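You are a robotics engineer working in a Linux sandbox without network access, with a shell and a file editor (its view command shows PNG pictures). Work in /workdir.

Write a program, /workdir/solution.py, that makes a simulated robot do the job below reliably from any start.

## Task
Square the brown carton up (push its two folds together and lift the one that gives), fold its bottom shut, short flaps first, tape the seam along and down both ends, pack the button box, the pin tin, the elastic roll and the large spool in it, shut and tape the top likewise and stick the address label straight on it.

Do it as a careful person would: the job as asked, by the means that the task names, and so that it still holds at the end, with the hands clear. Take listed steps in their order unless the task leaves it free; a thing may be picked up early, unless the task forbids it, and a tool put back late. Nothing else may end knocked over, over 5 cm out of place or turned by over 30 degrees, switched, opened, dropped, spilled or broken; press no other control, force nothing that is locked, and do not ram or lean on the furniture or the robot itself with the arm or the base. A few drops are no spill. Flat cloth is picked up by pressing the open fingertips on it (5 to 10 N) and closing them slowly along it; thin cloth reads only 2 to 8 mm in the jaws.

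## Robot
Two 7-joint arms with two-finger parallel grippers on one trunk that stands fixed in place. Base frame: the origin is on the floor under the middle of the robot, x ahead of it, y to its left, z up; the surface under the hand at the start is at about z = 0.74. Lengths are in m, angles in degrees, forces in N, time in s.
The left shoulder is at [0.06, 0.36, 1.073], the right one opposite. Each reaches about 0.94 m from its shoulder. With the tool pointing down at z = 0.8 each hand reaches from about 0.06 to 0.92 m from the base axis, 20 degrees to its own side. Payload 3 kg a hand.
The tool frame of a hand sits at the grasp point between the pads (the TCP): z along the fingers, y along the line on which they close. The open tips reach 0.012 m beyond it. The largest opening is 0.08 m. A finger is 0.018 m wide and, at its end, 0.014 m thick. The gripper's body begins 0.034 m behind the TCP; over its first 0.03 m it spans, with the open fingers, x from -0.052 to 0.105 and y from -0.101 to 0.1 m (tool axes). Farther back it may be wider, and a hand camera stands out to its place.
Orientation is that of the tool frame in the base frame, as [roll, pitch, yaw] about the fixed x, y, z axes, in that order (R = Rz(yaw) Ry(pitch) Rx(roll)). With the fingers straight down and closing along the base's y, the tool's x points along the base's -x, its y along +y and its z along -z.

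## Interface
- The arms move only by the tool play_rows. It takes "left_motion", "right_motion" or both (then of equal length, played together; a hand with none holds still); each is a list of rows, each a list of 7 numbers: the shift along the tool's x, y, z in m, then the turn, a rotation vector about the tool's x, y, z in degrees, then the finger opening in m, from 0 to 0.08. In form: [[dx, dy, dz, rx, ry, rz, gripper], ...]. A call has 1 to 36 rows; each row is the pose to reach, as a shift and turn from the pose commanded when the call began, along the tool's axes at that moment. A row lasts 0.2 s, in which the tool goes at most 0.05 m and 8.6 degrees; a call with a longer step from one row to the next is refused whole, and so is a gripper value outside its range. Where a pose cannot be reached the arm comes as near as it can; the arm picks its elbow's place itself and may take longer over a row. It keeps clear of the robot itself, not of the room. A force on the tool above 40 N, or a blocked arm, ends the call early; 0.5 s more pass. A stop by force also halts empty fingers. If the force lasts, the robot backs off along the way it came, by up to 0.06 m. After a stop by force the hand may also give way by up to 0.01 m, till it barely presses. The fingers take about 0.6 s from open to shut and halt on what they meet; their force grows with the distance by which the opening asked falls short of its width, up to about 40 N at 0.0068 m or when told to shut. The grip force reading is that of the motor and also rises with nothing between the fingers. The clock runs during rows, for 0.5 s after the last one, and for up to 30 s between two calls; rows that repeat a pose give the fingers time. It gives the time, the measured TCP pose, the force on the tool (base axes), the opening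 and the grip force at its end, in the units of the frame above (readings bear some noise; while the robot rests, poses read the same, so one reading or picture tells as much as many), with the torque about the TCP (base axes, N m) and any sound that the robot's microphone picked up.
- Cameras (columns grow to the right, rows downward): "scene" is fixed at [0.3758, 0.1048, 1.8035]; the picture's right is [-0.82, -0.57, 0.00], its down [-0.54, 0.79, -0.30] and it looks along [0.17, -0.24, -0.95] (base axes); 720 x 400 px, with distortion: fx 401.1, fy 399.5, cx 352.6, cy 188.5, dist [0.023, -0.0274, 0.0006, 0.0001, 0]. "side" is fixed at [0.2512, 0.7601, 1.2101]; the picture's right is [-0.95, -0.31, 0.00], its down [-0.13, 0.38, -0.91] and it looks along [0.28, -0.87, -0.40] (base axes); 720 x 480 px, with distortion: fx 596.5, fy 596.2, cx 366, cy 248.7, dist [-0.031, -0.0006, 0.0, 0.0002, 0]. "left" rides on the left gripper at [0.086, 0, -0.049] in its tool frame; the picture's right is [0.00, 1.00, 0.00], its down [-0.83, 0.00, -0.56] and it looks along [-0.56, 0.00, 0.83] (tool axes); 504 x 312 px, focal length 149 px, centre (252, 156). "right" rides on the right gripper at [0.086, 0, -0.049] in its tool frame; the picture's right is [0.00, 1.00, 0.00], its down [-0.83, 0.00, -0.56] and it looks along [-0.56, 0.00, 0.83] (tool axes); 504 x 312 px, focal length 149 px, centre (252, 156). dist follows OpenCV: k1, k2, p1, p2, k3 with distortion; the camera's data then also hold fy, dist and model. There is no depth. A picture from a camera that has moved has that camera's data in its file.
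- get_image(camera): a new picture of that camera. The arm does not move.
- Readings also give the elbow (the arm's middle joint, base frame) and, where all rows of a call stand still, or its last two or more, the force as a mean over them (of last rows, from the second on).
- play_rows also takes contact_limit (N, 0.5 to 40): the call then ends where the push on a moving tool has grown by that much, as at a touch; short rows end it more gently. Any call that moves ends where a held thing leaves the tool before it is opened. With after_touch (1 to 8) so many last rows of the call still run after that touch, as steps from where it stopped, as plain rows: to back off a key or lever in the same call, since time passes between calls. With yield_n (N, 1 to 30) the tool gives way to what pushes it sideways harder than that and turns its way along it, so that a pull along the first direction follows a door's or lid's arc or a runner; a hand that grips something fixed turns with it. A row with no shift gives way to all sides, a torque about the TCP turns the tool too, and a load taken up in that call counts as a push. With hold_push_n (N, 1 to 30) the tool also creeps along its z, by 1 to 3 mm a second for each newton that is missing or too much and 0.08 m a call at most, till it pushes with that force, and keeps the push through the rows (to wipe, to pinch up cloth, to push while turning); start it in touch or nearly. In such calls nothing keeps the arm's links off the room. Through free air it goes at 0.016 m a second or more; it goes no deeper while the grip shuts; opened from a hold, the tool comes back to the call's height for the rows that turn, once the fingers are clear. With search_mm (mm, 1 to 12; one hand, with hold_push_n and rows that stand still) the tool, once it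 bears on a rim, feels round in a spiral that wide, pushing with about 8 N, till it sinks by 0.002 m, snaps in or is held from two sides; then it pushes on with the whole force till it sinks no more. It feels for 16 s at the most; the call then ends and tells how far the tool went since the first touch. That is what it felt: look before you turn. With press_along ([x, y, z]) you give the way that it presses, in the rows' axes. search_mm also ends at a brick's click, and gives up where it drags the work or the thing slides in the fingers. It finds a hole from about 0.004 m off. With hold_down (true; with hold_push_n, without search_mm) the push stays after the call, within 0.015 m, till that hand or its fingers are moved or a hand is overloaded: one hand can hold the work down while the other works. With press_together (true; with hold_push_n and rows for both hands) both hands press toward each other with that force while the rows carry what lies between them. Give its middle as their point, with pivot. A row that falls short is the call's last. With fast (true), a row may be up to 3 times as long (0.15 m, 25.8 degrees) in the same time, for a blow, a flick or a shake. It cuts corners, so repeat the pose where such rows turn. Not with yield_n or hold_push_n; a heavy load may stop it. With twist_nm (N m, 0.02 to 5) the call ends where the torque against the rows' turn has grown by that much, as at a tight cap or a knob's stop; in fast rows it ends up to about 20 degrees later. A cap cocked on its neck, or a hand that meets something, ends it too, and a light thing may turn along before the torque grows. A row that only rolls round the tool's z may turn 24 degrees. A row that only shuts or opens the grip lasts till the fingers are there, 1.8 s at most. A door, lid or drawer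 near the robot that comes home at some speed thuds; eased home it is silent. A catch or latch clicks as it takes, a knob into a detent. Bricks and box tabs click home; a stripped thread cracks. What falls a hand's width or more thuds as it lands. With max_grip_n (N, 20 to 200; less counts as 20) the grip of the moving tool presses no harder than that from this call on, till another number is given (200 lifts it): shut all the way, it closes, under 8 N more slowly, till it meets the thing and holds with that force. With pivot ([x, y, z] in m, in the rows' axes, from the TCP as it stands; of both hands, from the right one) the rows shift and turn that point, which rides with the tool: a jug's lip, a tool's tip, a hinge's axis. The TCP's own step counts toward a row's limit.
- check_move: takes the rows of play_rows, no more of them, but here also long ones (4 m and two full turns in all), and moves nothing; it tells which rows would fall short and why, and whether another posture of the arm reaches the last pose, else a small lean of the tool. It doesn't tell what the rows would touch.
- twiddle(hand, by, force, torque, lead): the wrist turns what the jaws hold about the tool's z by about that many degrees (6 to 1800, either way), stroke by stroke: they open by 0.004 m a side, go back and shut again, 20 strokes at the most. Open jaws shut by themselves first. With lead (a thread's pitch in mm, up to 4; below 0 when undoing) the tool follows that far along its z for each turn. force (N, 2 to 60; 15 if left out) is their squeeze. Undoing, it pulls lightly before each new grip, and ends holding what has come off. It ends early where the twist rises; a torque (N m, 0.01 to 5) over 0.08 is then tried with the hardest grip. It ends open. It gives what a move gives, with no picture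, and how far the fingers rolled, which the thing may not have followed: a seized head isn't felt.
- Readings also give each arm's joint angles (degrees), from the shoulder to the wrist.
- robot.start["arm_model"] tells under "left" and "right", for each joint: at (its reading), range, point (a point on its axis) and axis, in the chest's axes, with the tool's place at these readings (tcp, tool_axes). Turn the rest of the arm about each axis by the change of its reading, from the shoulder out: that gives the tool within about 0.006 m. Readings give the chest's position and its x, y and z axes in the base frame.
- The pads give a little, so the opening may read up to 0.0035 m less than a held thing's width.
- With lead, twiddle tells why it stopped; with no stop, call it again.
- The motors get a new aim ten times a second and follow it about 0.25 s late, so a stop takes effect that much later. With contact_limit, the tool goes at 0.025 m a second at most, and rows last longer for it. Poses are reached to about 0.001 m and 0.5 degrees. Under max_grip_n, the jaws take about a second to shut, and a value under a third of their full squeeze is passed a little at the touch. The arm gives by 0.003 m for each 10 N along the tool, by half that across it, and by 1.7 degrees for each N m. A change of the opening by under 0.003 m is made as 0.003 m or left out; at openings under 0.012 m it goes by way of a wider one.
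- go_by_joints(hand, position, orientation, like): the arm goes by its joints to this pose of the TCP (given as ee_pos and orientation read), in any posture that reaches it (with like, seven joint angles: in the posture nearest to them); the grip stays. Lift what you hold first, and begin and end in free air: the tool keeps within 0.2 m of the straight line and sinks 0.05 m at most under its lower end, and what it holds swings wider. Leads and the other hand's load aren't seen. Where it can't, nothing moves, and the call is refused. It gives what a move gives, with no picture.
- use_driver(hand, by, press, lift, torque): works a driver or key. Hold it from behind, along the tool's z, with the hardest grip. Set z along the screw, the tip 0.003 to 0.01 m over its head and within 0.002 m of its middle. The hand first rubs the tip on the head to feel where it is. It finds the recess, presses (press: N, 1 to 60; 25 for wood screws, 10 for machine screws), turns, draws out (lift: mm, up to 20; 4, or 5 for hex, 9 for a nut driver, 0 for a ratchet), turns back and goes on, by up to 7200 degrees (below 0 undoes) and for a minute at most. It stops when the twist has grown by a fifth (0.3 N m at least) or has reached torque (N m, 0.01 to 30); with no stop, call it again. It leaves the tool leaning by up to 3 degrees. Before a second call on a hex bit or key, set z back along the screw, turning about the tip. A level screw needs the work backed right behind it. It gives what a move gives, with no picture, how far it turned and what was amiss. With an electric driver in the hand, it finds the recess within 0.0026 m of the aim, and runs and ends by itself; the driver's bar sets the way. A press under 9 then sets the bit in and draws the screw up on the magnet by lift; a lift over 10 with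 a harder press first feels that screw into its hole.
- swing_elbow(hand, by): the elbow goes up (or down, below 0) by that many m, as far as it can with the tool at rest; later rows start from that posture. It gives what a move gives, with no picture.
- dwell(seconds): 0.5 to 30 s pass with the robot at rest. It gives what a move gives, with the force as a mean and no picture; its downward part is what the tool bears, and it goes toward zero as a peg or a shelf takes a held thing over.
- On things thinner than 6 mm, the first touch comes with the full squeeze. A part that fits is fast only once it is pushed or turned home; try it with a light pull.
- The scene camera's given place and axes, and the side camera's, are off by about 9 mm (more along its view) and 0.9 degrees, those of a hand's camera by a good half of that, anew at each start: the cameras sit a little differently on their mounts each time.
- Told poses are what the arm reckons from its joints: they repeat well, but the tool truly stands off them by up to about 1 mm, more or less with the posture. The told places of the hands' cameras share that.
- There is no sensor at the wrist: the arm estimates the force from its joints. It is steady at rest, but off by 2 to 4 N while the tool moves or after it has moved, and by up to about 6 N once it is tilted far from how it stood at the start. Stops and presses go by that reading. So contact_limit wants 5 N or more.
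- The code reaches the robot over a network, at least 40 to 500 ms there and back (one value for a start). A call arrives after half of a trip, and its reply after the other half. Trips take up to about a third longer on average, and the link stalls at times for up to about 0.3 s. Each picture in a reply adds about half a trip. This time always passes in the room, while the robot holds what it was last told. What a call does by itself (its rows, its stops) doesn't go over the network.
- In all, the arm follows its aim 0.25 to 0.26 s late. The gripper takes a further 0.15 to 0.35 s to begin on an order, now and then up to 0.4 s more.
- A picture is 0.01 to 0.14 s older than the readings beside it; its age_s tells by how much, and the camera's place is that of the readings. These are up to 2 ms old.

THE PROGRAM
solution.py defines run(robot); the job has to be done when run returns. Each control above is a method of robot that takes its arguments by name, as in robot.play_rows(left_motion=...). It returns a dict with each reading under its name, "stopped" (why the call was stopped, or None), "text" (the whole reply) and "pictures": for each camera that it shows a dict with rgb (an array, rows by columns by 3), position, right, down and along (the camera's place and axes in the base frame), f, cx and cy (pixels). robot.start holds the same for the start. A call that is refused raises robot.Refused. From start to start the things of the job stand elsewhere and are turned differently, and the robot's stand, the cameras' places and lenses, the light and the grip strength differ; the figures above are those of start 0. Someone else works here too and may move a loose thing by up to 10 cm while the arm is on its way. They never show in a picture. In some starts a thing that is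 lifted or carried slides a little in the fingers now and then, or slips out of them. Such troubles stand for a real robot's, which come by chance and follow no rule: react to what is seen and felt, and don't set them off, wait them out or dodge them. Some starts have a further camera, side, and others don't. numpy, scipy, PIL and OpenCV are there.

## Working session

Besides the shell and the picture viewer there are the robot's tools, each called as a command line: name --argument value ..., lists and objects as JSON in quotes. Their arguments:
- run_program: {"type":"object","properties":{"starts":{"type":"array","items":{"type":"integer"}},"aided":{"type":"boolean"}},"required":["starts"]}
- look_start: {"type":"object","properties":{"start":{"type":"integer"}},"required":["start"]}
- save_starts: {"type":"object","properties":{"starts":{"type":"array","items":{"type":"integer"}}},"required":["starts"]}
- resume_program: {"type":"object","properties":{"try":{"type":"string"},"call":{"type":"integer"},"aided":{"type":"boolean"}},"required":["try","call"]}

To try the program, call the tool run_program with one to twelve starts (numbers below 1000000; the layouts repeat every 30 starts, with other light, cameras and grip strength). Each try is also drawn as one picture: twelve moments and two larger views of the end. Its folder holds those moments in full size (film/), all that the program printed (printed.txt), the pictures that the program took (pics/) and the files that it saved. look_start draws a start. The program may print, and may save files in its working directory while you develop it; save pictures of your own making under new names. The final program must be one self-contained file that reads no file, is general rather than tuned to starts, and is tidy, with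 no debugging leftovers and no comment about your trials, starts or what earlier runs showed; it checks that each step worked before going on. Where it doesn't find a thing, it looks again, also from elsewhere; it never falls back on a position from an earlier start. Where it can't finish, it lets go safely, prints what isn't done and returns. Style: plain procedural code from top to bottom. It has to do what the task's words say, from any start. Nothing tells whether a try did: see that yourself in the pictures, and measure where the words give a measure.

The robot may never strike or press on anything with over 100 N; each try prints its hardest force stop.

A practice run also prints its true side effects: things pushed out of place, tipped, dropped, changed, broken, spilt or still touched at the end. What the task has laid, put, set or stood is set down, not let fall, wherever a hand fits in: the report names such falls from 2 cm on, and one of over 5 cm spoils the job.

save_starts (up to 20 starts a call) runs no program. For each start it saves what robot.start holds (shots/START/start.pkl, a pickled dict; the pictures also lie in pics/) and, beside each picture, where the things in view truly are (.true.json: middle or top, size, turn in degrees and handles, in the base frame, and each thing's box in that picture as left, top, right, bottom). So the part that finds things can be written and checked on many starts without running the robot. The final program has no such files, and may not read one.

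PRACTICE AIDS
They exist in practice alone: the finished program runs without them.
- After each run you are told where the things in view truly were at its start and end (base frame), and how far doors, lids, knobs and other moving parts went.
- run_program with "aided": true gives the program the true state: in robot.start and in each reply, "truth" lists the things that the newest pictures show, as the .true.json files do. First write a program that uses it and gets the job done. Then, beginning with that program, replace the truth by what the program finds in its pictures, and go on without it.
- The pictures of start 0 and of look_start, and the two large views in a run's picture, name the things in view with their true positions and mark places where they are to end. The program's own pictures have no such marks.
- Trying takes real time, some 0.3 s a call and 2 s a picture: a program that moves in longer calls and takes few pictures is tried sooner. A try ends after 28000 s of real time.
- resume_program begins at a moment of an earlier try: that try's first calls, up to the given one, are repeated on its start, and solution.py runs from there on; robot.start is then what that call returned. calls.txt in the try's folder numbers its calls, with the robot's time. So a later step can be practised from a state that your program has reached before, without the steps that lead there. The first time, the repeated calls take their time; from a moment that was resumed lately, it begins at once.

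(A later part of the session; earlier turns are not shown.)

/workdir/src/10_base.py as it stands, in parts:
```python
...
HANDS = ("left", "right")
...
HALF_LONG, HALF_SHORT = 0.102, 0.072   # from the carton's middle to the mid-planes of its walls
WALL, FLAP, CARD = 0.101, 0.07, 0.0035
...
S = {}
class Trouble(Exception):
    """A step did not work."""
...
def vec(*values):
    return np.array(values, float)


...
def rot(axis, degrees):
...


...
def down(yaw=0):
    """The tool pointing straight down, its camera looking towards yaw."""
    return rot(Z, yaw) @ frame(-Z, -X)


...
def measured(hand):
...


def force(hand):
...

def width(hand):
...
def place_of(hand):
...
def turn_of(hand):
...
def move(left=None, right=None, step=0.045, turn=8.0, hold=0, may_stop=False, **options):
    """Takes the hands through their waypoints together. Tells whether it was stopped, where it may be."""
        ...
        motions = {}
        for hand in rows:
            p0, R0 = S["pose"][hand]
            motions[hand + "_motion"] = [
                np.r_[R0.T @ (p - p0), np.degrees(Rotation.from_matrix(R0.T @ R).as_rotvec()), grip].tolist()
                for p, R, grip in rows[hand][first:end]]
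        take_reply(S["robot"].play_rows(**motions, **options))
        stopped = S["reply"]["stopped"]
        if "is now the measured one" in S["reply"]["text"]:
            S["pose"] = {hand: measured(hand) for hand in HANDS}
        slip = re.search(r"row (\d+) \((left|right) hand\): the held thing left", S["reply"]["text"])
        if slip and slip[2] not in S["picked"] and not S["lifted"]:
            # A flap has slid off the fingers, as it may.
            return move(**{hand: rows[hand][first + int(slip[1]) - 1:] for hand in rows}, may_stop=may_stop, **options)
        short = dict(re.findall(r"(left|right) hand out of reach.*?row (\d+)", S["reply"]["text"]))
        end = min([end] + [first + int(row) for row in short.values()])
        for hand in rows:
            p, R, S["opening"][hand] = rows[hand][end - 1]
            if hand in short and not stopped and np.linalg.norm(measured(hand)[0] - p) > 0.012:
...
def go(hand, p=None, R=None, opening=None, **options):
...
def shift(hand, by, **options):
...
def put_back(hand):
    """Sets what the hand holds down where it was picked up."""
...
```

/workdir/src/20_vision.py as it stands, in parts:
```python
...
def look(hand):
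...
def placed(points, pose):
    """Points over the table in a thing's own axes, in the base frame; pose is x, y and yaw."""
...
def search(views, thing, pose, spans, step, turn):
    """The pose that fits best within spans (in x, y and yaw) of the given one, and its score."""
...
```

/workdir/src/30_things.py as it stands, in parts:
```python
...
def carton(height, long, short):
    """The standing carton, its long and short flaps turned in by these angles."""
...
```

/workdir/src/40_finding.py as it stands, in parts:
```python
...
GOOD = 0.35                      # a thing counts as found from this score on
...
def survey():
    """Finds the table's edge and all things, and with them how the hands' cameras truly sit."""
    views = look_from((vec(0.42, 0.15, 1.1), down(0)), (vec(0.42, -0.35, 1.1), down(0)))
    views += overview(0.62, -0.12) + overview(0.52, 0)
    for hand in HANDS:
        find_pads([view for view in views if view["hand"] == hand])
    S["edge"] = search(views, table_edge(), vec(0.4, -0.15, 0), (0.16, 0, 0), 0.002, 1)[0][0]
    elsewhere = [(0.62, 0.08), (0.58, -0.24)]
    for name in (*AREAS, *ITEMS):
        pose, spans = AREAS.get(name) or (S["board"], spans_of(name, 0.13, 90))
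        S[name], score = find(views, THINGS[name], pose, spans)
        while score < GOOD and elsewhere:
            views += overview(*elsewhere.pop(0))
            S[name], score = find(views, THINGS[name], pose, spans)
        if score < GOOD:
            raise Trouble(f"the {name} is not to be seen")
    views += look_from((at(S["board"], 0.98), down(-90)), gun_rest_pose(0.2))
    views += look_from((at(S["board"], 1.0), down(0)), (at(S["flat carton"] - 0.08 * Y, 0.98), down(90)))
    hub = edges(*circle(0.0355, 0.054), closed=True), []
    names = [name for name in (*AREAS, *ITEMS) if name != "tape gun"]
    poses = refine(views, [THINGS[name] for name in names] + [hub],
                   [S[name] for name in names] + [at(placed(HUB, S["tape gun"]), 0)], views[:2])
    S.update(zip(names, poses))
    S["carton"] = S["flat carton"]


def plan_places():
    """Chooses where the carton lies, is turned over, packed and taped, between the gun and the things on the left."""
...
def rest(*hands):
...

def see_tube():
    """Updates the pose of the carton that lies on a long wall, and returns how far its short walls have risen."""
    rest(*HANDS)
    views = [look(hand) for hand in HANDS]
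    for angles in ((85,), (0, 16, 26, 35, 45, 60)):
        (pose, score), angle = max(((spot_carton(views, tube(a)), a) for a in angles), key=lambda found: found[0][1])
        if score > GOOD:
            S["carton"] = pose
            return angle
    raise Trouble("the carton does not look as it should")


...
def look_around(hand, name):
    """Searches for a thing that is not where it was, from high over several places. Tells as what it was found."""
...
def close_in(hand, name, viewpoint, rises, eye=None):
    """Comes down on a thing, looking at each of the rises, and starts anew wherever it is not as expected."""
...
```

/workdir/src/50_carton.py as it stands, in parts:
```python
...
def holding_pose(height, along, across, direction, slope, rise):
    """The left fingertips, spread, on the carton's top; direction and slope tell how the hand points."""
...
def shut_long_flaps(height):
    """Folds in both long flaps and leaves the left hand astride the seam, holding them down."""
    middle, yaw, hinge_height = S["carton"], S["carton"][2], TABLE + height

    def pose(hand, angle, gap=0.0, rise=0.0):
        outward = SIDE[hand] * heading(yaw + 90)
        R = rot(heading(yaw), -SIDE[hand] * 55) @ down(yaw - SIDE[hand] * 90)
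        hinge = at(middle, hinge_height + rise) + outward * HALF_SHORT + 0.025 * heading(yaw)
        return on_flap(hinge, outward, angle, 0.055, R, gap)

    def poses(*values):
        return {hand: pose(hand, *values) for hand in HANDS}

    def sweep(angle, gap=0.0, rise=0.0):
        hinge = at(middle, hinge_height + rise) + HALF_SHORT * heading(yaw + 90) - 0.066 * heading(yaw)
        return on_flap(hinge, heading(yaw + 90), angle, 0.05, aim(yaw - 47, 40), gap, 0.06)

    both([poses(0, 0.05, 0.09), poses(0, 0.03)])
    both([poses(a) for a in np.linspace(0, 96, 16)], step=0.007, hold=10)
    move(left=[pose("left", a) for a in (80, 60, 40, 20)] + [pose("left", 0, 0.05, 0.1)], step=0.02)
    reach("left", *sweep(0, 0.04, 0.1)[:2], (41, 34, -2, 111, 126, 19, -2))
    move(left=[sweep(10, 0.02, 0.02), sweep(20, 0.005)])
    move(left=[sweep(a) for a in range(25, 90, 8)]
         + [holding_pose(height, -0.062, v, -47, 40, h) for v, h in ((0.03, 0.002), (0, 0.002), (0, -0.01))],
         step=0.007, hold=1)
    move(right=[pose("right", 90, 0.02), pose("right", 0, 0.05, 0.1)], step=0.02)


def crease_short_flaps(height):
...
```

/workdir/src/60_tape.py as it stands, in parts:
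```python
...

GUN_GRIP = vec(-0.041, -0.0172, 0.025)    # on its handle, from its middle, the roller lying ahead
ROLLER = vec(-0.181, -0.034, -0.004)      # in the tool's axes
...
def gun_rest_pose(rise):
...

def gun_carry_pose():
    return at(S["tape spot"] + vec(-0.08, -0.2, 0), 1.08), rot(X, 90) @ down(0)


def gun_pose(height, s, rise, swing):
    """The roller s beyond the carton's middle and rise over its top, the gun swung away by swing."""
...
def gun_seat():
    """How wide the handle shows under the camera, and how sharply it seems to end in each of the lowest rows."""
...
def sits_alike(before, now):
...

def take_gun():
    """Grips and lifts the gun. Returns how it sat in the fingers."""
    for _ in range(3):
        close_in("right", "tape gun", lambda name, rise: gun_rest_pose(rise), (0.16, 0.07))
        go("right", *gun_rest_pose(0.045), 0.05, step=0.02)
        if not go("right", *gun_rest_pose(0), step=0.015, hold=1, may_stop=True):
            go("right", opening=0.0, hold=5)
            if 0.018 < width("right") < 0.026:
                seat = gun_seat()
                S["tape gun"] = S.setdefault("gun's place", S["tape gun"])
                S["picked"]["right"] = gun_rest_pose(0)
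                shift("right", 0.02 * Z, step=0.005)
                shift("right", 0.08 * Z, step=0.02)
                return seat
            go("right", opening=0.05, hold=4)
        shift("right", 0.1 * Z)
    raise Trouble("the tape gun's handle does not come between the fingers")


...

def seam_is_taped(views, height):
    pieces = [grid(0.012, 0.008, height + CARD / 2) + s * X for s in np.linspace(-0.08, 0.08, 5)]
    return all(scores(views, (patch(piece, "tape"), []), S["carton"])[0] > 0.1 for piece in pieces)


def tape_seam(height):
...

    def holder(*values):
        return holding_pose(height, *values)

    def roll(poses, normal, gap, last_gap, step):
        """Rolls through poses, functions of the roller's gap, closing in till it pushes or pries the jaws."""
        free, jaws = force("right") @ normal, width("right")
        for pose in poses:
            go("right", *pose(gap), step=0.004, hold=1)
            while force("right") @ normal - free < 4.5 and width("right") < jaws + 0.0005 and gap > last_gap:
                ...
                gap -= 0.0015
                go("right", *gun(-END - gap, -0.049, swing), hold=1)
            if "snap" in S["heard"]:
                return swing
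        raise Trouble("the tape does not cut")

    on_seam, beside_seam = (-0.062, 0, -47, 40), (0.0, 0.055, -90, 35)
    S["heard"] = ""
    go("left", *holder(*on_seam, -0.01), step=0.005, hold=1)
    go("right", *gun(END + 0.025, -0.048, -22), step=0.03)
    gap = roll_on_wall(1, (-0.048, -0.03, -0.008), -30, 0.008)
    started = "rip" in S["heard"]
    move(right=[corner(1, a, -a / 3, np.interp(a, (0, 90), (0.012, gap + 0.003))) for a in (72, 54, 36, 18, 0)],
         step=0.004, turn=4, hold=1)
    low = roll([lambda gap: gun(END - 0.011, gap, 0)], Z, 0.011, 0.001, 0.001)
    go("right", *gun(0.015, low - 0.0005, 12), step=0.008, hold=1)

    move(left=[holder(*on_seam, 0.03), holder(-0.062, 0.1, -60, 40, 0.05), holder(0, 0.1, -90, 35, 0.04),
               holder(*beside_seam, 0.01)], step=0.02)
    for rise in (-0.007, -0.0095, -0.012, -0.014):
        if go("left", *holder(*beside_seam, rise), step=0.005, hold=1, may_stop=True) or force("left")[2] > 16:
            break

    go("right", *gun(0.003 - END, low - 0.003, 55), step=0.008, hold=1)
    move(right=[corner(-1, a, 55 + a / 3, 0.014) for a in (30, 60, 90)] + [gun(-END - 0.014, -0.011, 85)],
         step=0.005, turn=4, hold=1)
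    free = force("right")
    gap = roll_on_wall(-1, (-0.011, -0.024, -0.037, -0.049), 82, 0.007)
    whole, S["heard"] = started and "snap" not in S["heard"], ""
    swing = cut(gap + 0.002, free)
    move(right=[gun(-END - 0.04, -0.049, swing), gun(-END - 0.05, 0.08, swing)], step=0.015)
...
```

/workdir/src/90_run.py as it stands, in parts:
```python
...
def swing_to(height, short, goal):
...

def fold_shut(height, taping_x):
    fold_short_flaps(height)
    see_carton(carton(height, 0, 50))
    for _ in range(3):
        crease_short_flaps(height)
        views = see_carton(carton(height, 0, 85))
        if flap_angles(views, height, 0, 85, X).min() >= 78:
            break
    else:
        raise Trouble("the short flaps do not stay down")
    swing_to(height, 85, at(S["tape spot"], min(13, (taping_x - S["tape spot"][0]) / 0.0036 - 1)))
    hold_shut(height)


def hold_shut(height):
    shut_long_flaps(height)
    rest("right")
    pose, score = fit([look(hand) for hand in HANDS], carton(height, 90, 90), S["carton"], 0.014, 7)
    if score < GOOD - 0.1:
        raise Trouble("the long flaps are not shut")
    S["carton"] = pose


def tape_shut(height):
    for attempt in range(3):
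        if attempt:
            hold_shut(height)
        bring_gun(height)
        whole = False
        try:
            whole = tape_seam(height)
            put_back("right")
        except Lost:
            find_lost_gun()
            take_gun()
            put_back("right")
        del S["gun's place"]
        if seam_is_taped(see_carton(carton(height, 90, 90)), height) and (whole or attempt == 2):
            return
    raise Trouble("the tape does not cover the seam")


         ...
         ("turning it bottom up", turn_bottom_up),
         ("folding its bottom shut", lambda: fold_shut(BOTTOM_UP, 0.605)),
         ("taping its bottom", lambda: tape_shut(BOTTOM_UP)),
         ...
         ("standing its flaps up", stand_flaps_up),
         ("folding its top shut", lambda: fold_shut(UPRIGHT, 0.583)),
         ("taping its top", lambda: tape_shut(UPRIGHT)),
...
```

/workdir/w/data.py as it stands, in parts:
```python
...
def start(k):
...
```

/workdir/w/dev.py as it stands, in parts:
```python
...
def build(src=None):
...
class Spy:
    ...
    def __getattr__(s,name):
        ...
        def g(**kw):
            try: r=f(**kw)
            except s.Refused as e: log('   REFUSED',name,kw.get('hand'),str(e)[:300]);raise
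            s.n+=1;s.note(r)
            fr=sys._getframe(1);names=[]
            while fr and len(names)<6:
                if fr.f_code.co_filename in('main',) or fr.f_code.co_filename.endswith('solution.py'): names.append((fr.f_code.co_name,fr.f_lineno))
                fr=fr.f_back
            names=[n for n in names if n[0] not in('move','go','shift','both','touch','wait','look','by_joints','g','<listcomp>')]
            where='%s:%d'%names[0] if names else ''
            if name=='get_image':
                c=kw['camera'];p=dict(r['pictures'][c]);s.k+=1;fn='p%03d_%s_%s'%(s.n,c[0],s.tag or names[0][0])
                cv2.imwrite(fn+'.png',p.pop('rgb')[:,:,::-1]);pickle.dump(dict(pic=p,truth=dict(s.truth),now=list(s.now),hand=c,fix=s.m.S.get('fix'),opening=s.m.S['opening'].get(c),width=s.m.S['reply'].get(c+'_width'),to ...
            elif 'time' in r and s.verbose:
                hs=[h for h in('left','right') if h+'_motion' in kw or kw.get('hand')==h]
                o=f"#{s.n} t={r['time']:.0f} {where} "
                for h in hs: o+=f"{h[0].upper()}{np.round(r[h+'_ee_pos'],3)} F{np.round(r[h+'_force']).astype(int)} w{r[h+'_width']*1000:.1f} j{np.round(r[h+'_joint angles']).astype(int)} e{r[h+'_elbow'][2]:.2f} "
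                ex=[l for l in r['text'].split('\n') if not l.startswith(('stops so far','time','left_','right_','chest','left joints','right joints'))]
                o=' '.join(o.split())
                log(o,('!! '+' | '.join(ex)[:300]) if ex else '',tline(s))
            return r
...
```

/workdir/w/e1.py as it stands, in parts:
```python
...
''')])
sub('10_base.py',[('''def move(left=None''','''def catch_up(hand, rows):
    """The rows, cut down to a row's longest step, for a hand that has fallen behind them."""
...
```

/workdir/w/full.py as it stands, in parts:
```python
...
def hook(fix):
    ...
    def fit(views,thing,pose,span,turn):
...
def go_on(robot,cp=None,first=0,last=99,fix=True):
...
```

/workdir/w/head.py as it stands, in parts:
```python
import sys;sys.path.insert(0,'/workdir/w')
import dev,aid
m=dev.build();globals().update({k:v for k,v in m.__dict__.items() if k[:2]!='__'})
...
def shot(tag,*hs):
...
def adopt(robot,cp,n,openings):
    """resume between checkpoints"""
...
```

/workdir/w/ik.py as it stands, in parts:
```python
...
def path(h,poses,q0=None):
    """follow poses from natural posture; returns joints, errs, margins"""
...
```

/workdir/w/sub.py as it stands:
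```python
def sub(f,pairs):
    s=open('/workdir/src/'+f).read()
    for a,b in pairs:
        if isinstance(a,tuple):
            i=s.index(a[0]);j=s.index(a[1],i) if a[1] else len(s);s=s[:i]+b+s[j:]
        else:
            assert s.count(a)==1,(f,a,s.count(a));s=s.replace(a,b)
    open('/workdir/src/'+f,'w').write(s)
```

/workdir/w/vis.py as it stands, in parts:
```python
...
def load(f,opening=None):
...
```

```bash
cd /workdir; python - <<'E'
import sys;sys.path.insert(0,'/workdir/w')
from sub import sub
sub('10_base.py',[('''        if "is now the measured one" in S["reply"]["text"]:
            S["pose"] = {hand: measured(hand) for hand in HANDS}
''','''        if stopped or "is now the measured one" in S["reply"]["text"]:
            S["pose"] = {hand: measured(hand) for hand in HANDS}
''')])
sub('40_finding.py',[('gun_rest_pose(0.2)','gun_grip("tape gun", 0.2)'),
('def see_tube():','''def see_held_carton(height):
    """Updates the pose of the carton whose long flaps the left hand holds down."""
    rest("right")
    pose, score = fit([look(hand) for hand in HANDS], carton(height, 90, 90), S["carton"], 0.014, 7)
    if score < GOOD - 0.1:
        raise Trouble("the long flaps are not shut")
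    S["carton"] = pose


def see_tube():''')])
sub('90_run.py',[(('''    hold_shut(height)


def hold_shut''','def tape_shut'),'''    shut_long_flaps(height)


'''),('''            hold_shut(height)
        bring_gun''','''            shut_long_flaps(height)
        bring_gun''')])
sub('50_carton.py',[('''    move(right=[pose("right", 90, 0.02), pose("right", 0, 0.05, 0.1)], step=0.02)
''','''    move(right=[pose("right", 90, 0.02), pose("right", 0, 0.05, 0.1)], step=0.02)
    see_held_carton(height)
''')])
sub('60_tape.py',[(('GUN_GRIP =','def gun_carry_pose'),'''GUN_GRIP = vec(-0.038, -0.0172, 0.025)    # on its handle, from its middle, the roller lying ahead
TAIL_GRIP = vec(-0.11, 0, 0.023)          # on the handle of a gun that stands on an edge
ROLLER = vec(-0.178, -0.034, -0.004)      # in the tool's axes
END = HALF_LONG + CARD / 2


def gun_grip(form, rise):
    return placed((GUN_GRIP if form == "tape gun" else TAIL_GRIP) + rise * Z, S[form]), down(S[form][2])


def rolled(p, R, steps):
    """Waypoints that raise the hand from a pose and roll it about the gun's handle, by each (rise, angle)."""
    return [(p + rise * Z, rot(-R[:, 0], angle) @ R) for rise, angle in steps]


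'''),
(('def take_gun','def seam_is_taped'),'''def grip_gun(form, size):
    """Comes down on the handle and shuts the fingers. Tells whether they hold it; if not, they are clear again."""
    go("right", *gun_grip(form, 0.045), size + 0.028, step=0.02)
    if not go("right", *gun_grip(form, 0), step=0.015, hold=1, may_stop=True):
        go("right", opening=0.0, hold=5)
        if abs(width("right") - size) < 0.2 * size:
            return True
        go("right", opening=size + 0.028, hold=4)
    shift("right", 0.1 * Z)
    return False


def lay_gun_flat(form):
    """Draws the gun, which stands on an edge, to its place by the handle and tips it over on to its plate."""
    if grip_gun(form, 0.033):
        side, home = 1 if form == "gun, plate on the left" else -1, S["tape gun"]
        p, R = placed(TAIL_GRIP - (0.02 + 0.035 * side) * Y, home), down(home[2])
        move(right=[(place_of("right") + 0.012 * Z, None)] + rolled(p, R, ((0.012, 0), (0.04, -42 * side))),
             step=0.008, turn=3, hold=1, may_stop=True)
        go("right", opening=0.07, hold=4)
        shift("right", -0.06 * turn_of("right")[:, 2], step=0.01, may_stop=True)


def find_lost_gun():
    """Looks for the gun, and lays it flat if it stands on an edge."""
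    S["picked"].pop("right", None)
    for _ in range(4):
        form = look_around("right", "tape gun")
        if form != "tape gun":
            form = close_in("right", form, gun_grip, (0.16, 0.07))
        if form == "tape gun":
            return
        lay_gun_flat(form)
    raise Trouble("the tape gun does not lie down flat")


def take_gun():
    """Grips the gun and lifts it. Returns how it sat in the fingers.

    Lying flat, the heavy head twists the handle between the pads, so the hand starts gently and rolls over at once.
    """
    for _ in range(4):
        if close_in("right", "tape gun", gun_grip, (0.16, 0.07)) != "tape gun":
            find_lost_gun()
        elif grip_gun("tape gun", 0.022):
            seat = gun_seat()
            S["tape gun"] = S.setdefault("gun's place", S["tape gun"])
            S["picked"]["right"] = gun_grip("tape gun", 0)
            move(right=rolled(*S["pose"]["right"], ((0.004, 0), (0.019, 12), (0.049, 32), (0.089, 52))),
                 step=0.005, turn=4)
            return seat
    raise Trouble("the tape gun's handle does not come between the fingers")


def bring_gun(height):
    """Brings the gun to the carton's far wall, and grips it anew if it has slid in the fingers on the way."""
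    for _ in range(5):
        way = [gun_carry_pose(), gun_pose(height, 0.1, 0.13, 30), gun_pose(height, END + 0.04, 0.06, -12)]
        try:
            seat = take_gun()
            move(right=way[0], step=0.02)
            move(right=way[1:], step=0.03)
            if sits_alike(seat, gun_seat()):
                return
            move(right=way[::-1], step=0.03)
            put_back("right")
        except Lost:
            find_lost_gun()
            see_held_carton(height)
    raise Trouble("the tape gun keeps slipping")


'''),
('''    def holder(*values):
        return holding_pose(height, *values)
''','''    def holder(*values):
        return holding_pose(height, *values)

    def hold_down(where, push):
        for rise in (-0.0075, -0.01, -0.012, -0.014):
            if go("left", *holder(*where, rise), step=0.005, hold=1, may_stop=True) or force("left")[2] > push:
                return
'''),
('''    go("left", *holder(*on_seam, -0.01), step=0.005, hold=1)
''','''    hold_down(on_seam, 13)
'''),
('''    for rise in (-0.007, -0.0095, -0.012, -0.014):
        if go("left", *holder(*beside_seam, rise), step=0.005, hold=1, may_stop=True) or force("left")[2] > 16:
            break
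''','''    hold_down(beside_seam, 16)
''')])
E
grep -n "gun_rest_pose\|hold_shut" src/*.py w/full.py w/head.py; grep -h "tape_seam:1256" runs/096*/log.txt | sed 's/.*F\[/F[/; s/ w.*//' | tr '\n' ' '; sed -i "s/w{r\[h+'_width'\]\*1000:.1f} /w{r[h+'_width']*1000:.1f}{'\/%d'%r[h+'_finger_force'] if r[h+'_finger_force']>3 else ''} /" w/dev.py; grep -n "finger_force" w/dev.py | cut -c1-250
cat > solution.py <<'E'
import sys;sys.path.insert(0,'/workdir/w');import full,head
def run(robot):
    spy=head.adopt(robot,'096_start52/cp_4.pkl',124,(0.06,0.0));full.hook(False);m=head.m
    import pickle;d=pickle.load(open('/workdir/runs/096_start52/cp_4.pkl','rb'))
    for k in('wood','mount'): m.S[k]=d[k]
    m.S["gun's place"]=m.S['tape gun']
    m.find_lost_gun();m.see_held_carton(m.BOTTOM_UP);m.tape_shut(m.BOTTOM_UP);head.shot('end','left','right')
E
```

```text
F[ 0 2 13] F[-1 0 2] F[-1 2 26] F[1 2 6] F[ 3 -1 15] F[ 2 -1 13] F[ 0 -1 21] F[ 1 -1 15] F[ 1 0 17] F[ 2 0 14] F[-1 1 16] F[-2 0 16] 32:                for h in hs: o+=f"{h[0].upper()}{np.round(r[h+'_ee_pos'],3)} F{np.round(r[h+'_force']).astype(int)} w{r[h+'_width']*1000:.1f}{'/%d'%r[h+'_finger_force'] if r[h+'_finger_force']>3 else ''} j{np.round(r[h+'_joint angles']).astype(int
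```

resume_program --try "096_start52" --call 124 --aided true

```text
start 52: the program crashed; ended at 428 s after 80 calls; force stops 0; side effects: np carton front bottom is still touched; np gun is still touched; picture: runs/097_start52/film.png
truly, at the start (base frame, m): brown carton middle [0.544, -0.264, 0.742], turned -103.0 degrees; button box middle [0.446, 0.052, 0.76], turned -87.0 degrees; brown carton inside top [0.501, -0.254, 0.813], turned -103.0 degrees; pin tin middle [0.446, -0.052, 0.758], turned -95.0 degrees; elastic roll middle [0.534, 0.052, 0.76], turned -90.0 degrees; large spool middle [0.534, -0.052, 0.776], turned -90.0 degrees; address label middle [0.701, 0.019, 0.815], turned -118.0 degrees; notions board middle [0.49, 0.0, 0.744], turned -90.0 degrees; grey cardigan middle [0.695, 0.209, 0.768], its own corners (two of the hem, then the upper outer ends) [[0.703, 0.283, 0.743], [0.765, 0.13, 0.743], [0.694, 0.155, 0.745], [0.638, 0.211, 0.742]], the middle of its top edge [0.753, 0.237, 0.742], 16% lying open; brown carton back wall middle [0.513, -0.401, 0.751], turned to 178.0 degrees (shut 90.0, open 0.0); brown carton back top flap middle [0.597, -0.42, 0.751], turned to 0.0 degrees (shut 90.0, open 0.0); brown carton right wall middle [0.507, -0.43, 0.744], turned to 2.0 degrees (shut 90.0, open 0.0); brown carton right top flap middle [0.587, -0.448, 0.744], turned to -0.0 degrees (shut 90.0, open 0.0); label feeder middle [0.724, 0.006, 0.777], turned -118.0 degrees; brown carton back bottom flap middle [0.429, -0.381, 0.751], turned to 0.0 degrees (shut 90.0, open 0.0); brown carton right bottom flap middle [0.426, -0.412, 0.744], turned to -0.0 degrees (shut 90.0, open 0.0)
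truly, at the end (base frame, m): brown carton middle [0.547, -0.179, 0.861], turned -169.0 degrees; button box middle [0.446, 0.052, 0.76], turned -87.0 degrees; brown carton inside top [0.561, -0.25, 0.906], turned -169.0 degrees; pin tin middle [0.486, -0.03, 0.758], turned -87.0 degrees; elastic roll middle [0.534, 0.052, 0.76], turned -90.0 degrees; large spool middle [0.534, -0.052, 0.776], turned -90.0 degrees; address label middle [0.701, 0.019, 0.815], turned -118.0 degrees; brown carton front bottom flap middle [0.554, -0.214, 0.912], turned to 90.3 degrees (shut 90.0, open 0.0); red tape gun middle [0.445, -0.266, 1.011], turned 3.0 degrees; brown carton left bottom flap middle [0.625, -0.237, 0.908], turned to 90.0 degrees (shut 90.0, open 0.0); brown carton right bottom flap middle [0.495, -0.263, 0.908], turned to 90.0 degrees (shut 90.0, open 0.0); brown carton back bottom flap middle [0.566, -0.286, 0.912], turned to 90.1 degrees (shut 90.0, open 0.0); brown carton right wall middle [0.46, -0.269, 0.861], turned to 89.0 degrees (shut 90.0, open 0.0); brown carton left wall middle [0.66, -0.231, 0.861], turned to 89.0 degrees (shut 90.0, open 0.0); brown carton back wall middle [0.572, -0.321, 0.861], turned to 91.0 degrees (shut 90.0, open 0.0); brown carton front top flap middle [0.548, -0.181, 0.775], turned to 2.8 degrees (shut 90.0, open 0.0)
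truly, parts that move: brown carton back wall turns from 90 (shut) to 0 (open) degrees: 178 at the start, 45.9 to 178 on the way, 91 at the end; brown carton back top flap turns from 90 (shut) to 0 (open) degrees: 0 at the start, -0.3 to 7.4 on the way, 7.4 at the end; brown carton right wall turns from 90 (shut) to 0 (open) degrees: 2 at the start, 2 to 134.1 on the way, 89 at the end; brown carton right top flap turns from 90 (shut) to 0 (open) degrees: -0 at the start, -0 to -0 on the way, -0 at the end; brown carton back bottom flap turns from 90 (shut) to 0 (open) degrees: 0 at the start, -0.1 to 90.4 on the way, 90.1 at the end; brown carton right bottom flap turns from 90 (shut) to 0 (open) degrees: -0 at the start, -0 to 148.3 on the way, 90 at the end; brown carton front bottom flap turns from 90 (shut) to 0 (open) degrees: 0 at the start, -0.2 to 90.4 on the way, 90.3 at the end; brown carton left bottom flap turns from 90 (shut) to 0 (open) degrees: 0 at the start, 0 to 145.7 on the way, 90 at the end
Traceback (most recent call last):
  File "solution.py", line 7, in run
    m.find_lost_gun();m.see_held_carton(m.BOTTOM_UP);m.tape_shut(m.BOTTOM_UP);head.shot('end','left','right')
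                                                     ~~~~~~~~~~~^^^^^^^^^^^^^
  File "main", line 1640, in tape_shut
  File "/workdir/w/full.py", line 39, in g
    r=f(*a);dev.log('   VAL',name,{k:round(float(r[k]),3) for k in('blue','yellow','grey')} if isinstance(r,dict) else (int(r[0]),int(np.argmax(r[1])),round(float(r[1].max()),2)) if name=='gun_seat' else r);return r
  File "main", line 1353, in tape_seam
  File "main", line 1330, in cut
m.Trouble: the tape does not cut
```

```bash
cd /workdir; python w/lg.py 097.52 124 210 v| cut -c1-175 | sed 's/C\[[^]]*\] -169.90//' | awk '!/roll:/ || (NR%3==0) || /heard/'
```

```text
#125 look_around:906 R[.486 -.481 1.046] F[1 -3 2] w79.3 C[.544,-.178,.861] -170/90
#126 look_around:908 R[.442 -.63 1.06] F[1 0 1] w79.3
#128 look_around:908 R[.511 -.769 1.061] F[1 0 -1] w79.3
FIT tape gun find [.489 -.329 29.78] s=.25 err=2.8,52.6,13.8°
FIT gun, plate on the left find [.465 -.349 32.871] s=.43 err=?
FIT gun, plate on the right find [.486 -.38 14.249] s=.78 err=?
REFUSED go_by_joints right it found no way there; nothing moved
#130 reach:236 R[.38 -.408 .922] F[2 -2 0] w79.3
#131 close_in:936 R[.38 -.408 .922] F[2 -2 0] w79.3
FIT gun, plate on the right still_there [.485 -.382 16.427] s=.65 err=?
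#133 close_in:936 R[.38 -.414 .833] F[1 0 1] w79.3
FIT gun, plate on the right still_there [.485 -.383 16.09] s=.58 err=?
#135 grip_gun:1210 R[.38 -.414 .808] F[1 -1 1] w61.3
#136 grip_gun:1211 R[.381 -.414 .763] F[2 -2 1] w61.3
#137 grip_gun:1212 R[.381 -.414 .763] F[2 -2 1] w34.0/21
#138 lay_gun_flat:1225 R[.464 -.61 .79] F[1 1 -2] w34.0/21 C[.544,-.179,.861] -170/90 ~gun[.577,-.618,.8]/-7/69
#139 lay_gun_flat:1225 R[.464 -.61 .804] F[0 -2 1] w34.0/21 ~gun[.578,-.611,.8]/-6/48
#140 lay_gun_flat:1227 R[.464 -.61 .804] F[0 -1 1] w70.1 ~gun[.579,-.631,.782]/-10/13
#141 lay_gun_flat:1228 R[.462 -.65 .848] F[0 0 0] w70.1 ~gun[.571,-.644,.769]/-9/0
#142 look_around:906 R[.462 -.649 1.] F[0 -2 0] w80.0
#143 look_around:908 R[.442 -.63 1.06] F[1 -1 0] w80.0
#145 look_around:908 R[.511 -.77 1.06] F[2 -1 1] w80.0
FIT tape gun find [.572 -.644 -8.673] s=.82 err=1.4,.3,.3°
FIT gun, plate on the left find [.603 -.39 142.3] s=.32 err=?
FIT gun, plate on the right find [.474 -.376 -2.35] s=.24 err=?
#147 rest:810 R[.516 -.594 1.081] F[2 -1 0] w80.0 C[.545,-.179,.861] -170/90
#148 reach:233 R[.517 -.595 1.08] F[2 -2 2] w80.0
FIT carton see_held_carton [.557 -.248 9.13] s=.48 err=-.4,1.7,-.9°
#151 reach:233 R[.533 -.655 .925] F[2 -2 0] w80.0
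#152 close_in:936 R[.532 -.654 .924] F[1 -2 -1] w80.0
FIT tape gun still_there [.573 -.644 -8.665] s=.82 err=2.4,-.1,.3°
#154 close_in:936 R[.532 -.655 .835] F[2 -2 -1] w80.0
FIT tape gun still_there [.575 -.645 -9.01] s=.82 err=4.1,-1.1,-.0°
#156 grip_gun:1210 R[.535 -.656 .81] F[0 0 1] w49.9
#157 grip_gun:1211 R[.534 -.656 .765] F[2 -1 -1] w49.9
#158 grip_gun:1212 R[.535 -.656 .765] F[1 -1 2] w22.1/21
VAL gun_seat (134, 58, .29)
#160 take_gun:1256 R[.535 -.656 .854] F[1 -2 -4] w22.1/22 ~gun[.57,-.653,.869]/-9/52
#161 bring_gun:1268 R[.475 -.45 1.079] F[0 -1 -2] w22.1/22 ~gun[.509,-.454,1.096]/0/90
#162 bring_gun:1269 R[.766 -.209 1.14] F[1 0 -2] w22.1/22 ~gun[.776,-.211,1.102]/-170/90
VAL gun_seat (140, 57, .09)
VAL sits_alike True
#164 hold_down:1304 L[.495 -.257 .928] F[1 -1 20] w60.4
#165 tape_seam:1335 R[.779 -.207 1.017] F[1 -1 -2] w22.1/21 ~gun[.782,-.21,.978]/-170/90
#166 roll:1311 R[.782 -.207 1.003] F[3 -1 -1] w22.1/21 ~gun[.781,-.211,.963]/-170/90
#167 roll:1314 R[.781 -.207 1.003] F[5 -1 -3] w22.1/21 !! heard: rip
#169 roll:1311 R[.78 -.207 1.02] F[4 0 -4] w22.2/21 ~gun[.779,-.211,.981]/-171/90
#170 roll:1314 R[.778 -.207 1.021] F[5 0 -2] w22.3/21 !! heard: rip
#171 roll:1311 R[.778 -.208 1.043] F[4 1 -3] w22.3/22 !! heard: rip ~gun[.778,-.212,1.003]/-170/90
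#172 roll:1314 R[.777 -.208 1.043] F[5 2 -3] w22.5/22
#175 tape_seam:1338 R[.688 -.222 1.103] F[1 -1 -2] w22.1/21 ~gun[.705,-.223,1.067]/-179/90
#177 roll:1314 R[.68 -.224 1.103] F[2 -1 5] w22.1/22 !! heard: rip
#178 tape_seam:1341 R[.566 -.242 1.106] F[1 0 6] w22.1/22 !! heard: rip, rip, rip ~gun[.59,-.242,1.074]/9/90
#179 tape_seam:1343 L[.548 -.189 .935] F[2 0 3] w60.4
#180 hold_down:1304 L[.549 -.189 .927] F[1 0 20] w60.4
#181 tape_seam:1347 R[.331 -.281 1.051] F[2 -1 0] w22.3/22 !! heard: rip, rip, rip C[.544,-.178,.861] -170/90 ~gun[.37,-.279,1.046]/9/90
#182 tape_seam:1348 R[.266 -.291 .952] F[-1 -3 -1] w25.8/21 !! the right upper arm leant on something, up to 8 N ~gun[.307,-.289,.958]/9/90
#184 roll:1314 R[.277 -.29 .961] F[-2 -2 -2] w25.8/22
#187 roll:1314 R[.282 -.289 .962] F[-1 -2 -2] w25.8/21
#190 roll:1314 R[.285 -.288 .961] F[-3 -2 -2] w25.8/21
#191 roll:1314 R[.286 -.288 .961] F[-6 -3 -2] w25.8/22 !! heard: rip
#193 roll:1314 R[.288 -.288 .948] F[-6 -3 -2] w25.8/21
#196 roll:1311 R[.289 -.287 .923] F[-6 -3 0] w25.8/21  ~gun[.33,-.284,.926]/9/90
#197 cut:1324 R[.365 -.275 1.02] F[-1 -1 -3] w25.6/21 ~gun[.4,-.274,.996]/9/90
#198 cut:1327 R[.367 -.275 1.02] F[0 -2 -2] w25.6/21 ~gun[.402,-.273,.996]/10/90
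#199 cut:1327 R[.369 -.275 1.02] F[-1 -2 -3] w25.6/22
#200 cut:1324 R[.381 -.272 1.028] F[-5 -2 0] w25.6/21  ~gun[.413,-.271,1.001]/9/90
#201 cut:1324 R[.394 -.27 1.035] F[-9 -4 5] w25.8/22 ~gun[.423,-.269,1.005]/9/90
#202 cut:1324 R[.409 -.267 1.042] F[-11 -3 10] w26.6/22  ~gun[.434,-.267,1.009]/8/90
#203 cut:1324 R[.424 -.264 1.047] F[-10 -3 13] w27.1/22 ~gun[.445,-.266,1.011]/3/89
```

```bash
cd /workdir; python - <<'E'
import glob,re,numpy as np
rows=[]
for f in sorted(glob.glob('runs/08[6-9]_*/log.txt')+glob.glob('runs/09*/log.txt')):
    L=[l for l in open(f) if l.startswith('#')]
    for a,b in zip(L,L[1:]):
        if 'tape_seam' in a and ' R[' in a and 'roll:' in b:
            p=np.array(re.search(r'R\[([^]]*)\]',a)[1].split(),float)
            g=re.search(r'~gun\[([^]]*)\]/(-?\d+)',a)
            if p[0]<0.42 and g:
                c=np.array(g[1].split(','),float);yaw=np.radians(float(g[2]))
                tail=p[:2]-0.115*np.array([np.cos(yaw),np.sin(yaw)])
                rows.append((np.hypot(*(tail-(0.06,-0.36))),f[5:-8].replace('_start','.'),np.round(tail,3),p[2],g[2],re.search(r' w([\d.]+)',a)[1],re.search(r'j\[([^]]*)\]',a)[1],'LEANT' if 'leant' in a else ''))
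for r in sorted(rows,key=lambda r:r[0])[:22]: print('%.3f'%r[0],*r[1:])
print(len(rows))
E
grep -h "leant" runs/08[6-9]_*/log.txt runs/09*/log.txt | cut -c1-150; python - <<'E'
import pickle,numpy as np,glob
for d in sorted(glob.glob('/workdir/runs/09[06]_start*')):
    c=pickle.load(open(d+'/cp_1.pkl','rb'));print(d[-2:],round(c['edge'],3),np.round(c['tape spot'][:2],3),end='; ')
E
```

```text
0.085 086.36 [ 0.144 -0.349] 0.954 19 21.9 -37 4 5 160 40 103 -74 
0.097 096.50 [ 0.143 -0.311] 0.886 17 23.8 -19 16 -6 160 50 93 -85 
0.099 096.50 [ 0.124 -0.285] 0.953 11 22.0  -2 -4 -26 170 50 97 -74 
0.106 097.52 [ 0.152 -0.309] 0.952 9 25.8 -55 0 23 165 50 100 -74 LEANT
0.115 096.51 [ 0.17  -0.327] 0.884 8 22.1 -52 19 18 157 47 89 -78 
0.129 096.51 [ 0.168 -0.289] 0.951 4 22.1 -50 0 19 166 56 98 -73 
0.131 096.53 [ 0.154 -0.269] 0.954 9 21.9 -36 -2 13 168 58 98 -73 
0.131 090.51 [ 0.168 -0.286] 0.95 4 22.1 -49 -1 19 166 57 98 -73 
0.133 096.53 [ 0.153 -0.265] 0.884 9 21.9 -39 16 16 164 58 86 -82 
0.140 090.46 [ 0.167 -0.27 ] 0.885 8 22.0 -33 16 10 162 59 89 -82 
0.141 090.47 [ 0.177 -0.281] 0.884 10 21.8 -46 18 22 160 55 86 -78 
0.155 096.33 [ 0.172 -0.252] 0.888 6 23.1 -40 16 19 163 62 86 -82 
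0.162 086.41 [ 0.168 -0.239] 0.886 5 21.8 -40 16 21 164 64 85 -82 
0.165 086.33 [ 0.168 -0.236] 0.952 3 21.7 -38 -4 19 170 68 96 -73 
0.166 090.47 [ 0.163 -0.23 ] 0.952 5 21.8 -39 -4 23 171 69 96 -73 
0.166 086.41 [ 0.167 -0.233] 0.952 4 21.8 -40 -4 21 170 68 96 -73 
0.170 090.46 [ 0.165 -0.227] 0.951 4 22.0 -30 -4 13 171 69 95 -73 
0.171 086.35 [ 0.187 -0.246] 0.885 2 22.0 -46 17 24 163 65 84 -81 
0.172 088.33 [ 0.167 -0.225] 0.952 3 21.9 -38 -4 21 171 70 96 -73 
0.173 096.33 [ 0.165 -0.223] 0.952 3 21.9 -37 -5 21 172 71 96 -74 
0.176 090.33 [ 0.168 -0.221] 0.953 3 21.9 -37 -5 22 172 72 96 -73 
0.191 086.35 [ 0.19 -0.22] 0.954 -2 22.0 -42 -4 25 170 75 95 -72 
44
#120 t=249 tape_seam:1127 R[ 0.744 -0.132 1.02 ] F[ 2 1 -5] w21.9 j[ -7 57 14 63 70 102 83] e1.18 !! the right upper arm leant on something, up to 16 
#121 t=251 roll:1115 R[ 0.746 -0.134 1.005] F[ 8 1 -5] w22.4 j[ -9 59 16 63 68 100 89] e1.17 !! the right upper arm leant on something, up to 25 N | h
#122 t=253 roll:1115 R[ 0.746 -0.132 1.023] F[ 7 1 -7] w22.6 j[ -9 57 17 63 68 100 90] e1.18 !! the right upper arm leant on something, up to 19 N | h
#182 t=400 tape_seam:1348 R[ 0.266 -0.291 0.952] F[-1 -3 -1] w25.8/21 j[-55 0 23 165 50 100 -74] e1.39 !! the right upper arm leant on something, up t
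32 0.49 [ 0.623 -0.2  ]; 33 0.388 [ 0.577 -0.2  ]; 39 0.488 [ 0.622 -0.202]; 46 0.388 [ 0.577 -0.2  ]; 47 0.388 [ 0.577 -0.2  ]; 49 0.49 [ 0.623 -0.2  ]; 50 0.29 [ 0.533 -0.2  ]; 51 0.392 [ 0.579 -0.26 ]; 33 0.388 [ 0.577 -0.2  ]; 48 0.44 [ 0.6 -0.2]; 50 0.29 [ 0.533 -0.2  ]; 51 0.392 [ 0.579 -0.26 ]; 52 0.342 [ 0.556 -0.25 ]; 53 0.34 [ 0.555 -0.201]; 54 0.488 [ 0.622 -0.2  ]; 55 0.488 [ 0.622 -0.25 ]; 
```

```bash
cd /workdir; python - <<'E'
import pickle,numpy as np,glob,re,sys
sys.path.insert(0,'w');import dev
m=dev.build();seen={}
for f in sorted(glob.glob('runs/0[789]*_start*/cp_1.pkl')):
    s=int(re.search(r'start(\d+)',f)[1])%30;seen[s]=f
for s,f in sorted(seen.items()):
    d=pickle.load(open(f,'rb'));m.S.update(d)
    try: m.plan_places()
    except Exception as e: print(s,e);continue
    t=m.S['tape spot'];lf=d['_truth'].get('carton leaflet')
    print(s,'%.2f'%m.S['edge'],'%.3f %.3f'%tuple(t[:2]),'L%.2f,%.2f'%tuple(lf['centre'][:2]) if lf else '',end=' | ')
print();print(lf);print(sorted(set(range(30))-set(seen)))
E
cat w/ik.py | head -40
```

```text
0 0.39 0.578 -0.200  | 1 0.49 0.621 -0.200  | 2 0.49 0.623 -0.200  | 3 0.39 0.577 -0.200  | 4 0.44 0.599 -0.229  | 5 0.44 0.600 -0.232  | 6 0.29 0.531 -0.201 L0.86,-0.38 | 7 0.49 0.625 -0.251  | 9 0.49 0.622 -0.202  | 11 0.39 0.578 -0.200  | 13 0.34 0.555 -0.200  | 16 0.39 0.577 -0.200  | 17 0.39 0.577 -0.200  | 18 0.44 0.600 -0.200  | 19 0.49 0.623 -0.200  | 20 0.29 0.533 -0.200 L0.85,-0.27 | 21 0.39 0.579 -0.260  | 22 0.34 0.556 -0.250  | 23 0.34 0.555 -0.201  | 24 0.49 0.622 -0.200  | 25 0.49 0.622 -0.250  | 28 0.29 0.534 -0.200 L0.90,-0.21 | 
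{'name': 'carton leaflet', 'centre': [0.904, -0.215, 0.873], 'size': [0.42, 0.193, 0.265], 'yaw': -91.0, 'tilt': 0, 'foot_top_z': [0.74, 1.005]}
[8, 10, 12, 14, 15, 26, 27, 29]
import numpy as np,pickle
from scipy.spatial.transform import Rotation as Rot
_s=pickle.load(open('/workdir/shots/0/start.pkl','rb'));AM=_s['arm_model'];CH=np.array([0,0,1.073])
M={h:{k:np.array(v,float) for k,v in AM[h].items()} for h in AM}
def _rot(a,t):
    K=np.array([[0,-a[2],a[1]],[a[2],0,-a[0]],[-a[1],a[0],0]])
    return np.eye(3)+np.sin(t)[:,None,None]*K+(1-np.cos(t))[:,None,None]*(K@K)
def fk(h,q):
    """q (N,7) deg -> p,R,points,axes"""
    m=M[h];q=np.atleast_2d(q);N=len(q);R=np.tile(np.eye(3),(N,1,1));t=np.zeros((N,3));P=[];A=[]
    for i in range(7):
        a=m['axis'][i]/np.linalg.norm(m['axis'][i]);p=m['point'][i]
        P.append(R@p+t+CH);A.append(R@a)
        Ri=_rot(a,np.radians(q[:,i]-m['at'][i]))
        t=t+np.einsum('nij,nj->ni',R,p-Ri@p);R=R@Ri
    return R@m['tcp']+t+CH,R@m['tool_axes'].T,np.stack(P,1),np.stack(A,1)
def solve(h,p,R,q,it=60,bias=0.3):
    m=M[h];lo,hi=m['range'].T;q=np.array(np.atleast_2d(q),float);mid=(lo+hi)/2;half=(hi-lo)/2
    for k in range(it):
        pp,RR,P,A=fk(h,q)
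        e=np.c_[p-pp,0.3*Rot.from_matrix(R@RR.transpose(0,2,1)).as_rotvec()]
        J=np.concatenate([np.cross(A,pp[:,None]-P),0.3*A],2).transpose(0,2,1)
        Ji=J.transpose(0,2,1)@np.linalg.inv(J@J.transpose(0,2,1)+1e-4*np.eye(6))
        dq=np.einsum('nij,nj->ni',Ji,e)
        if k<it-8:
            n=-bias*((q-mid)/half)**5;n[:,2]-=bias*0.15*np.radians(q[:,2])
            dq+=n-np.einsum('nij,nj->ni',Ji@J,n)
        dq*=np.minimum(1,0.4/np.abs(dq).max(1,keepdims=True).clip(1e-9))
        q=np.clip(q+np.degrees(dq),lo,hi)
    pp,RR,P,A=fk(h,q)
    err=np.linalg.norm(np.c_[p-pp,0.3*Rot.from_matrix(R@RR.transpose(0,2,1)).as_rotvec()],axis=1)
    return q,err,np.minimum(q-lo,hi-q).min(1),P
HOME=np.array([10,15,0,120,0,45,0.])
def path(h,poses,q0=None):
    """follow poses from natural posture; returns joints, errs, margins"""
    q=HOME if q0 is None else q0;Q=[];E=[];G=[]
    for i,(p,R) in enumerate(poses):
        q,e,g,P=solve(h,p,R,q,it=60 if i==0 else 20);Q.append(q[0]);E.append(e[0]);G.append(g[0])
    return np.array(Q),np.array(E),np.array(G)
def allsol(h,p,R,n=40,seed=0):
```

```bash
cd /workdir; python - <<'E'
import sys;sys.path.insert(0,'/workdir/w')
from sub import sub
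sub('90_run.py',[('''    swing_to(height, 85, at(S["tape spot"], min(13, (taping_x - S["tape spot"][0]) / 0.0036 - 1)))
''','''    swing_to(height, 85, taping_place(square_x))
'''),('def fold_shut(height, taping_x):','def fold_shut(height, square_x):'),('fold_shut(BOTTOM_UP, 0.605)','fold_shut(BOTTOM_UP, 0.6014)'),('fold_shut(UPRIGHT, 0.583)','fold_shut(UPRIGHT, 0.5794)')])
sub('60_tape.py',[('def gun_carry_pose():','''def taping_place(square_x):
    """Where the carton is taped: turned so that the gun reaches both ends, its handle clear of the shoulder.

    At square_x from the robot it stands square.
    """
    x, y, _ = S["tape spot"]
    x = max(x, min(S["edge"] + 0.243, 0.53 + 1.2 * (-0.2 - y)))
    return vec(x, y, min(13 - 170 * max(0, -0.2 - y), (square_x - x) / 0.0036))


def gun_carry_pose():''')])
sub('90_run.py',[('0.6014','0.601'),('0.5794','0.579')])
E
cat > solution.py <<'E'
import sys;sys.path.insert(0,'/workdir/w');import full
def run(robot): full.go_on(robot,fix=False)
E
python -c "
import sys;sys.path.insert(0,'w');import dev;dev.build()"
```

```text
(no output)
```

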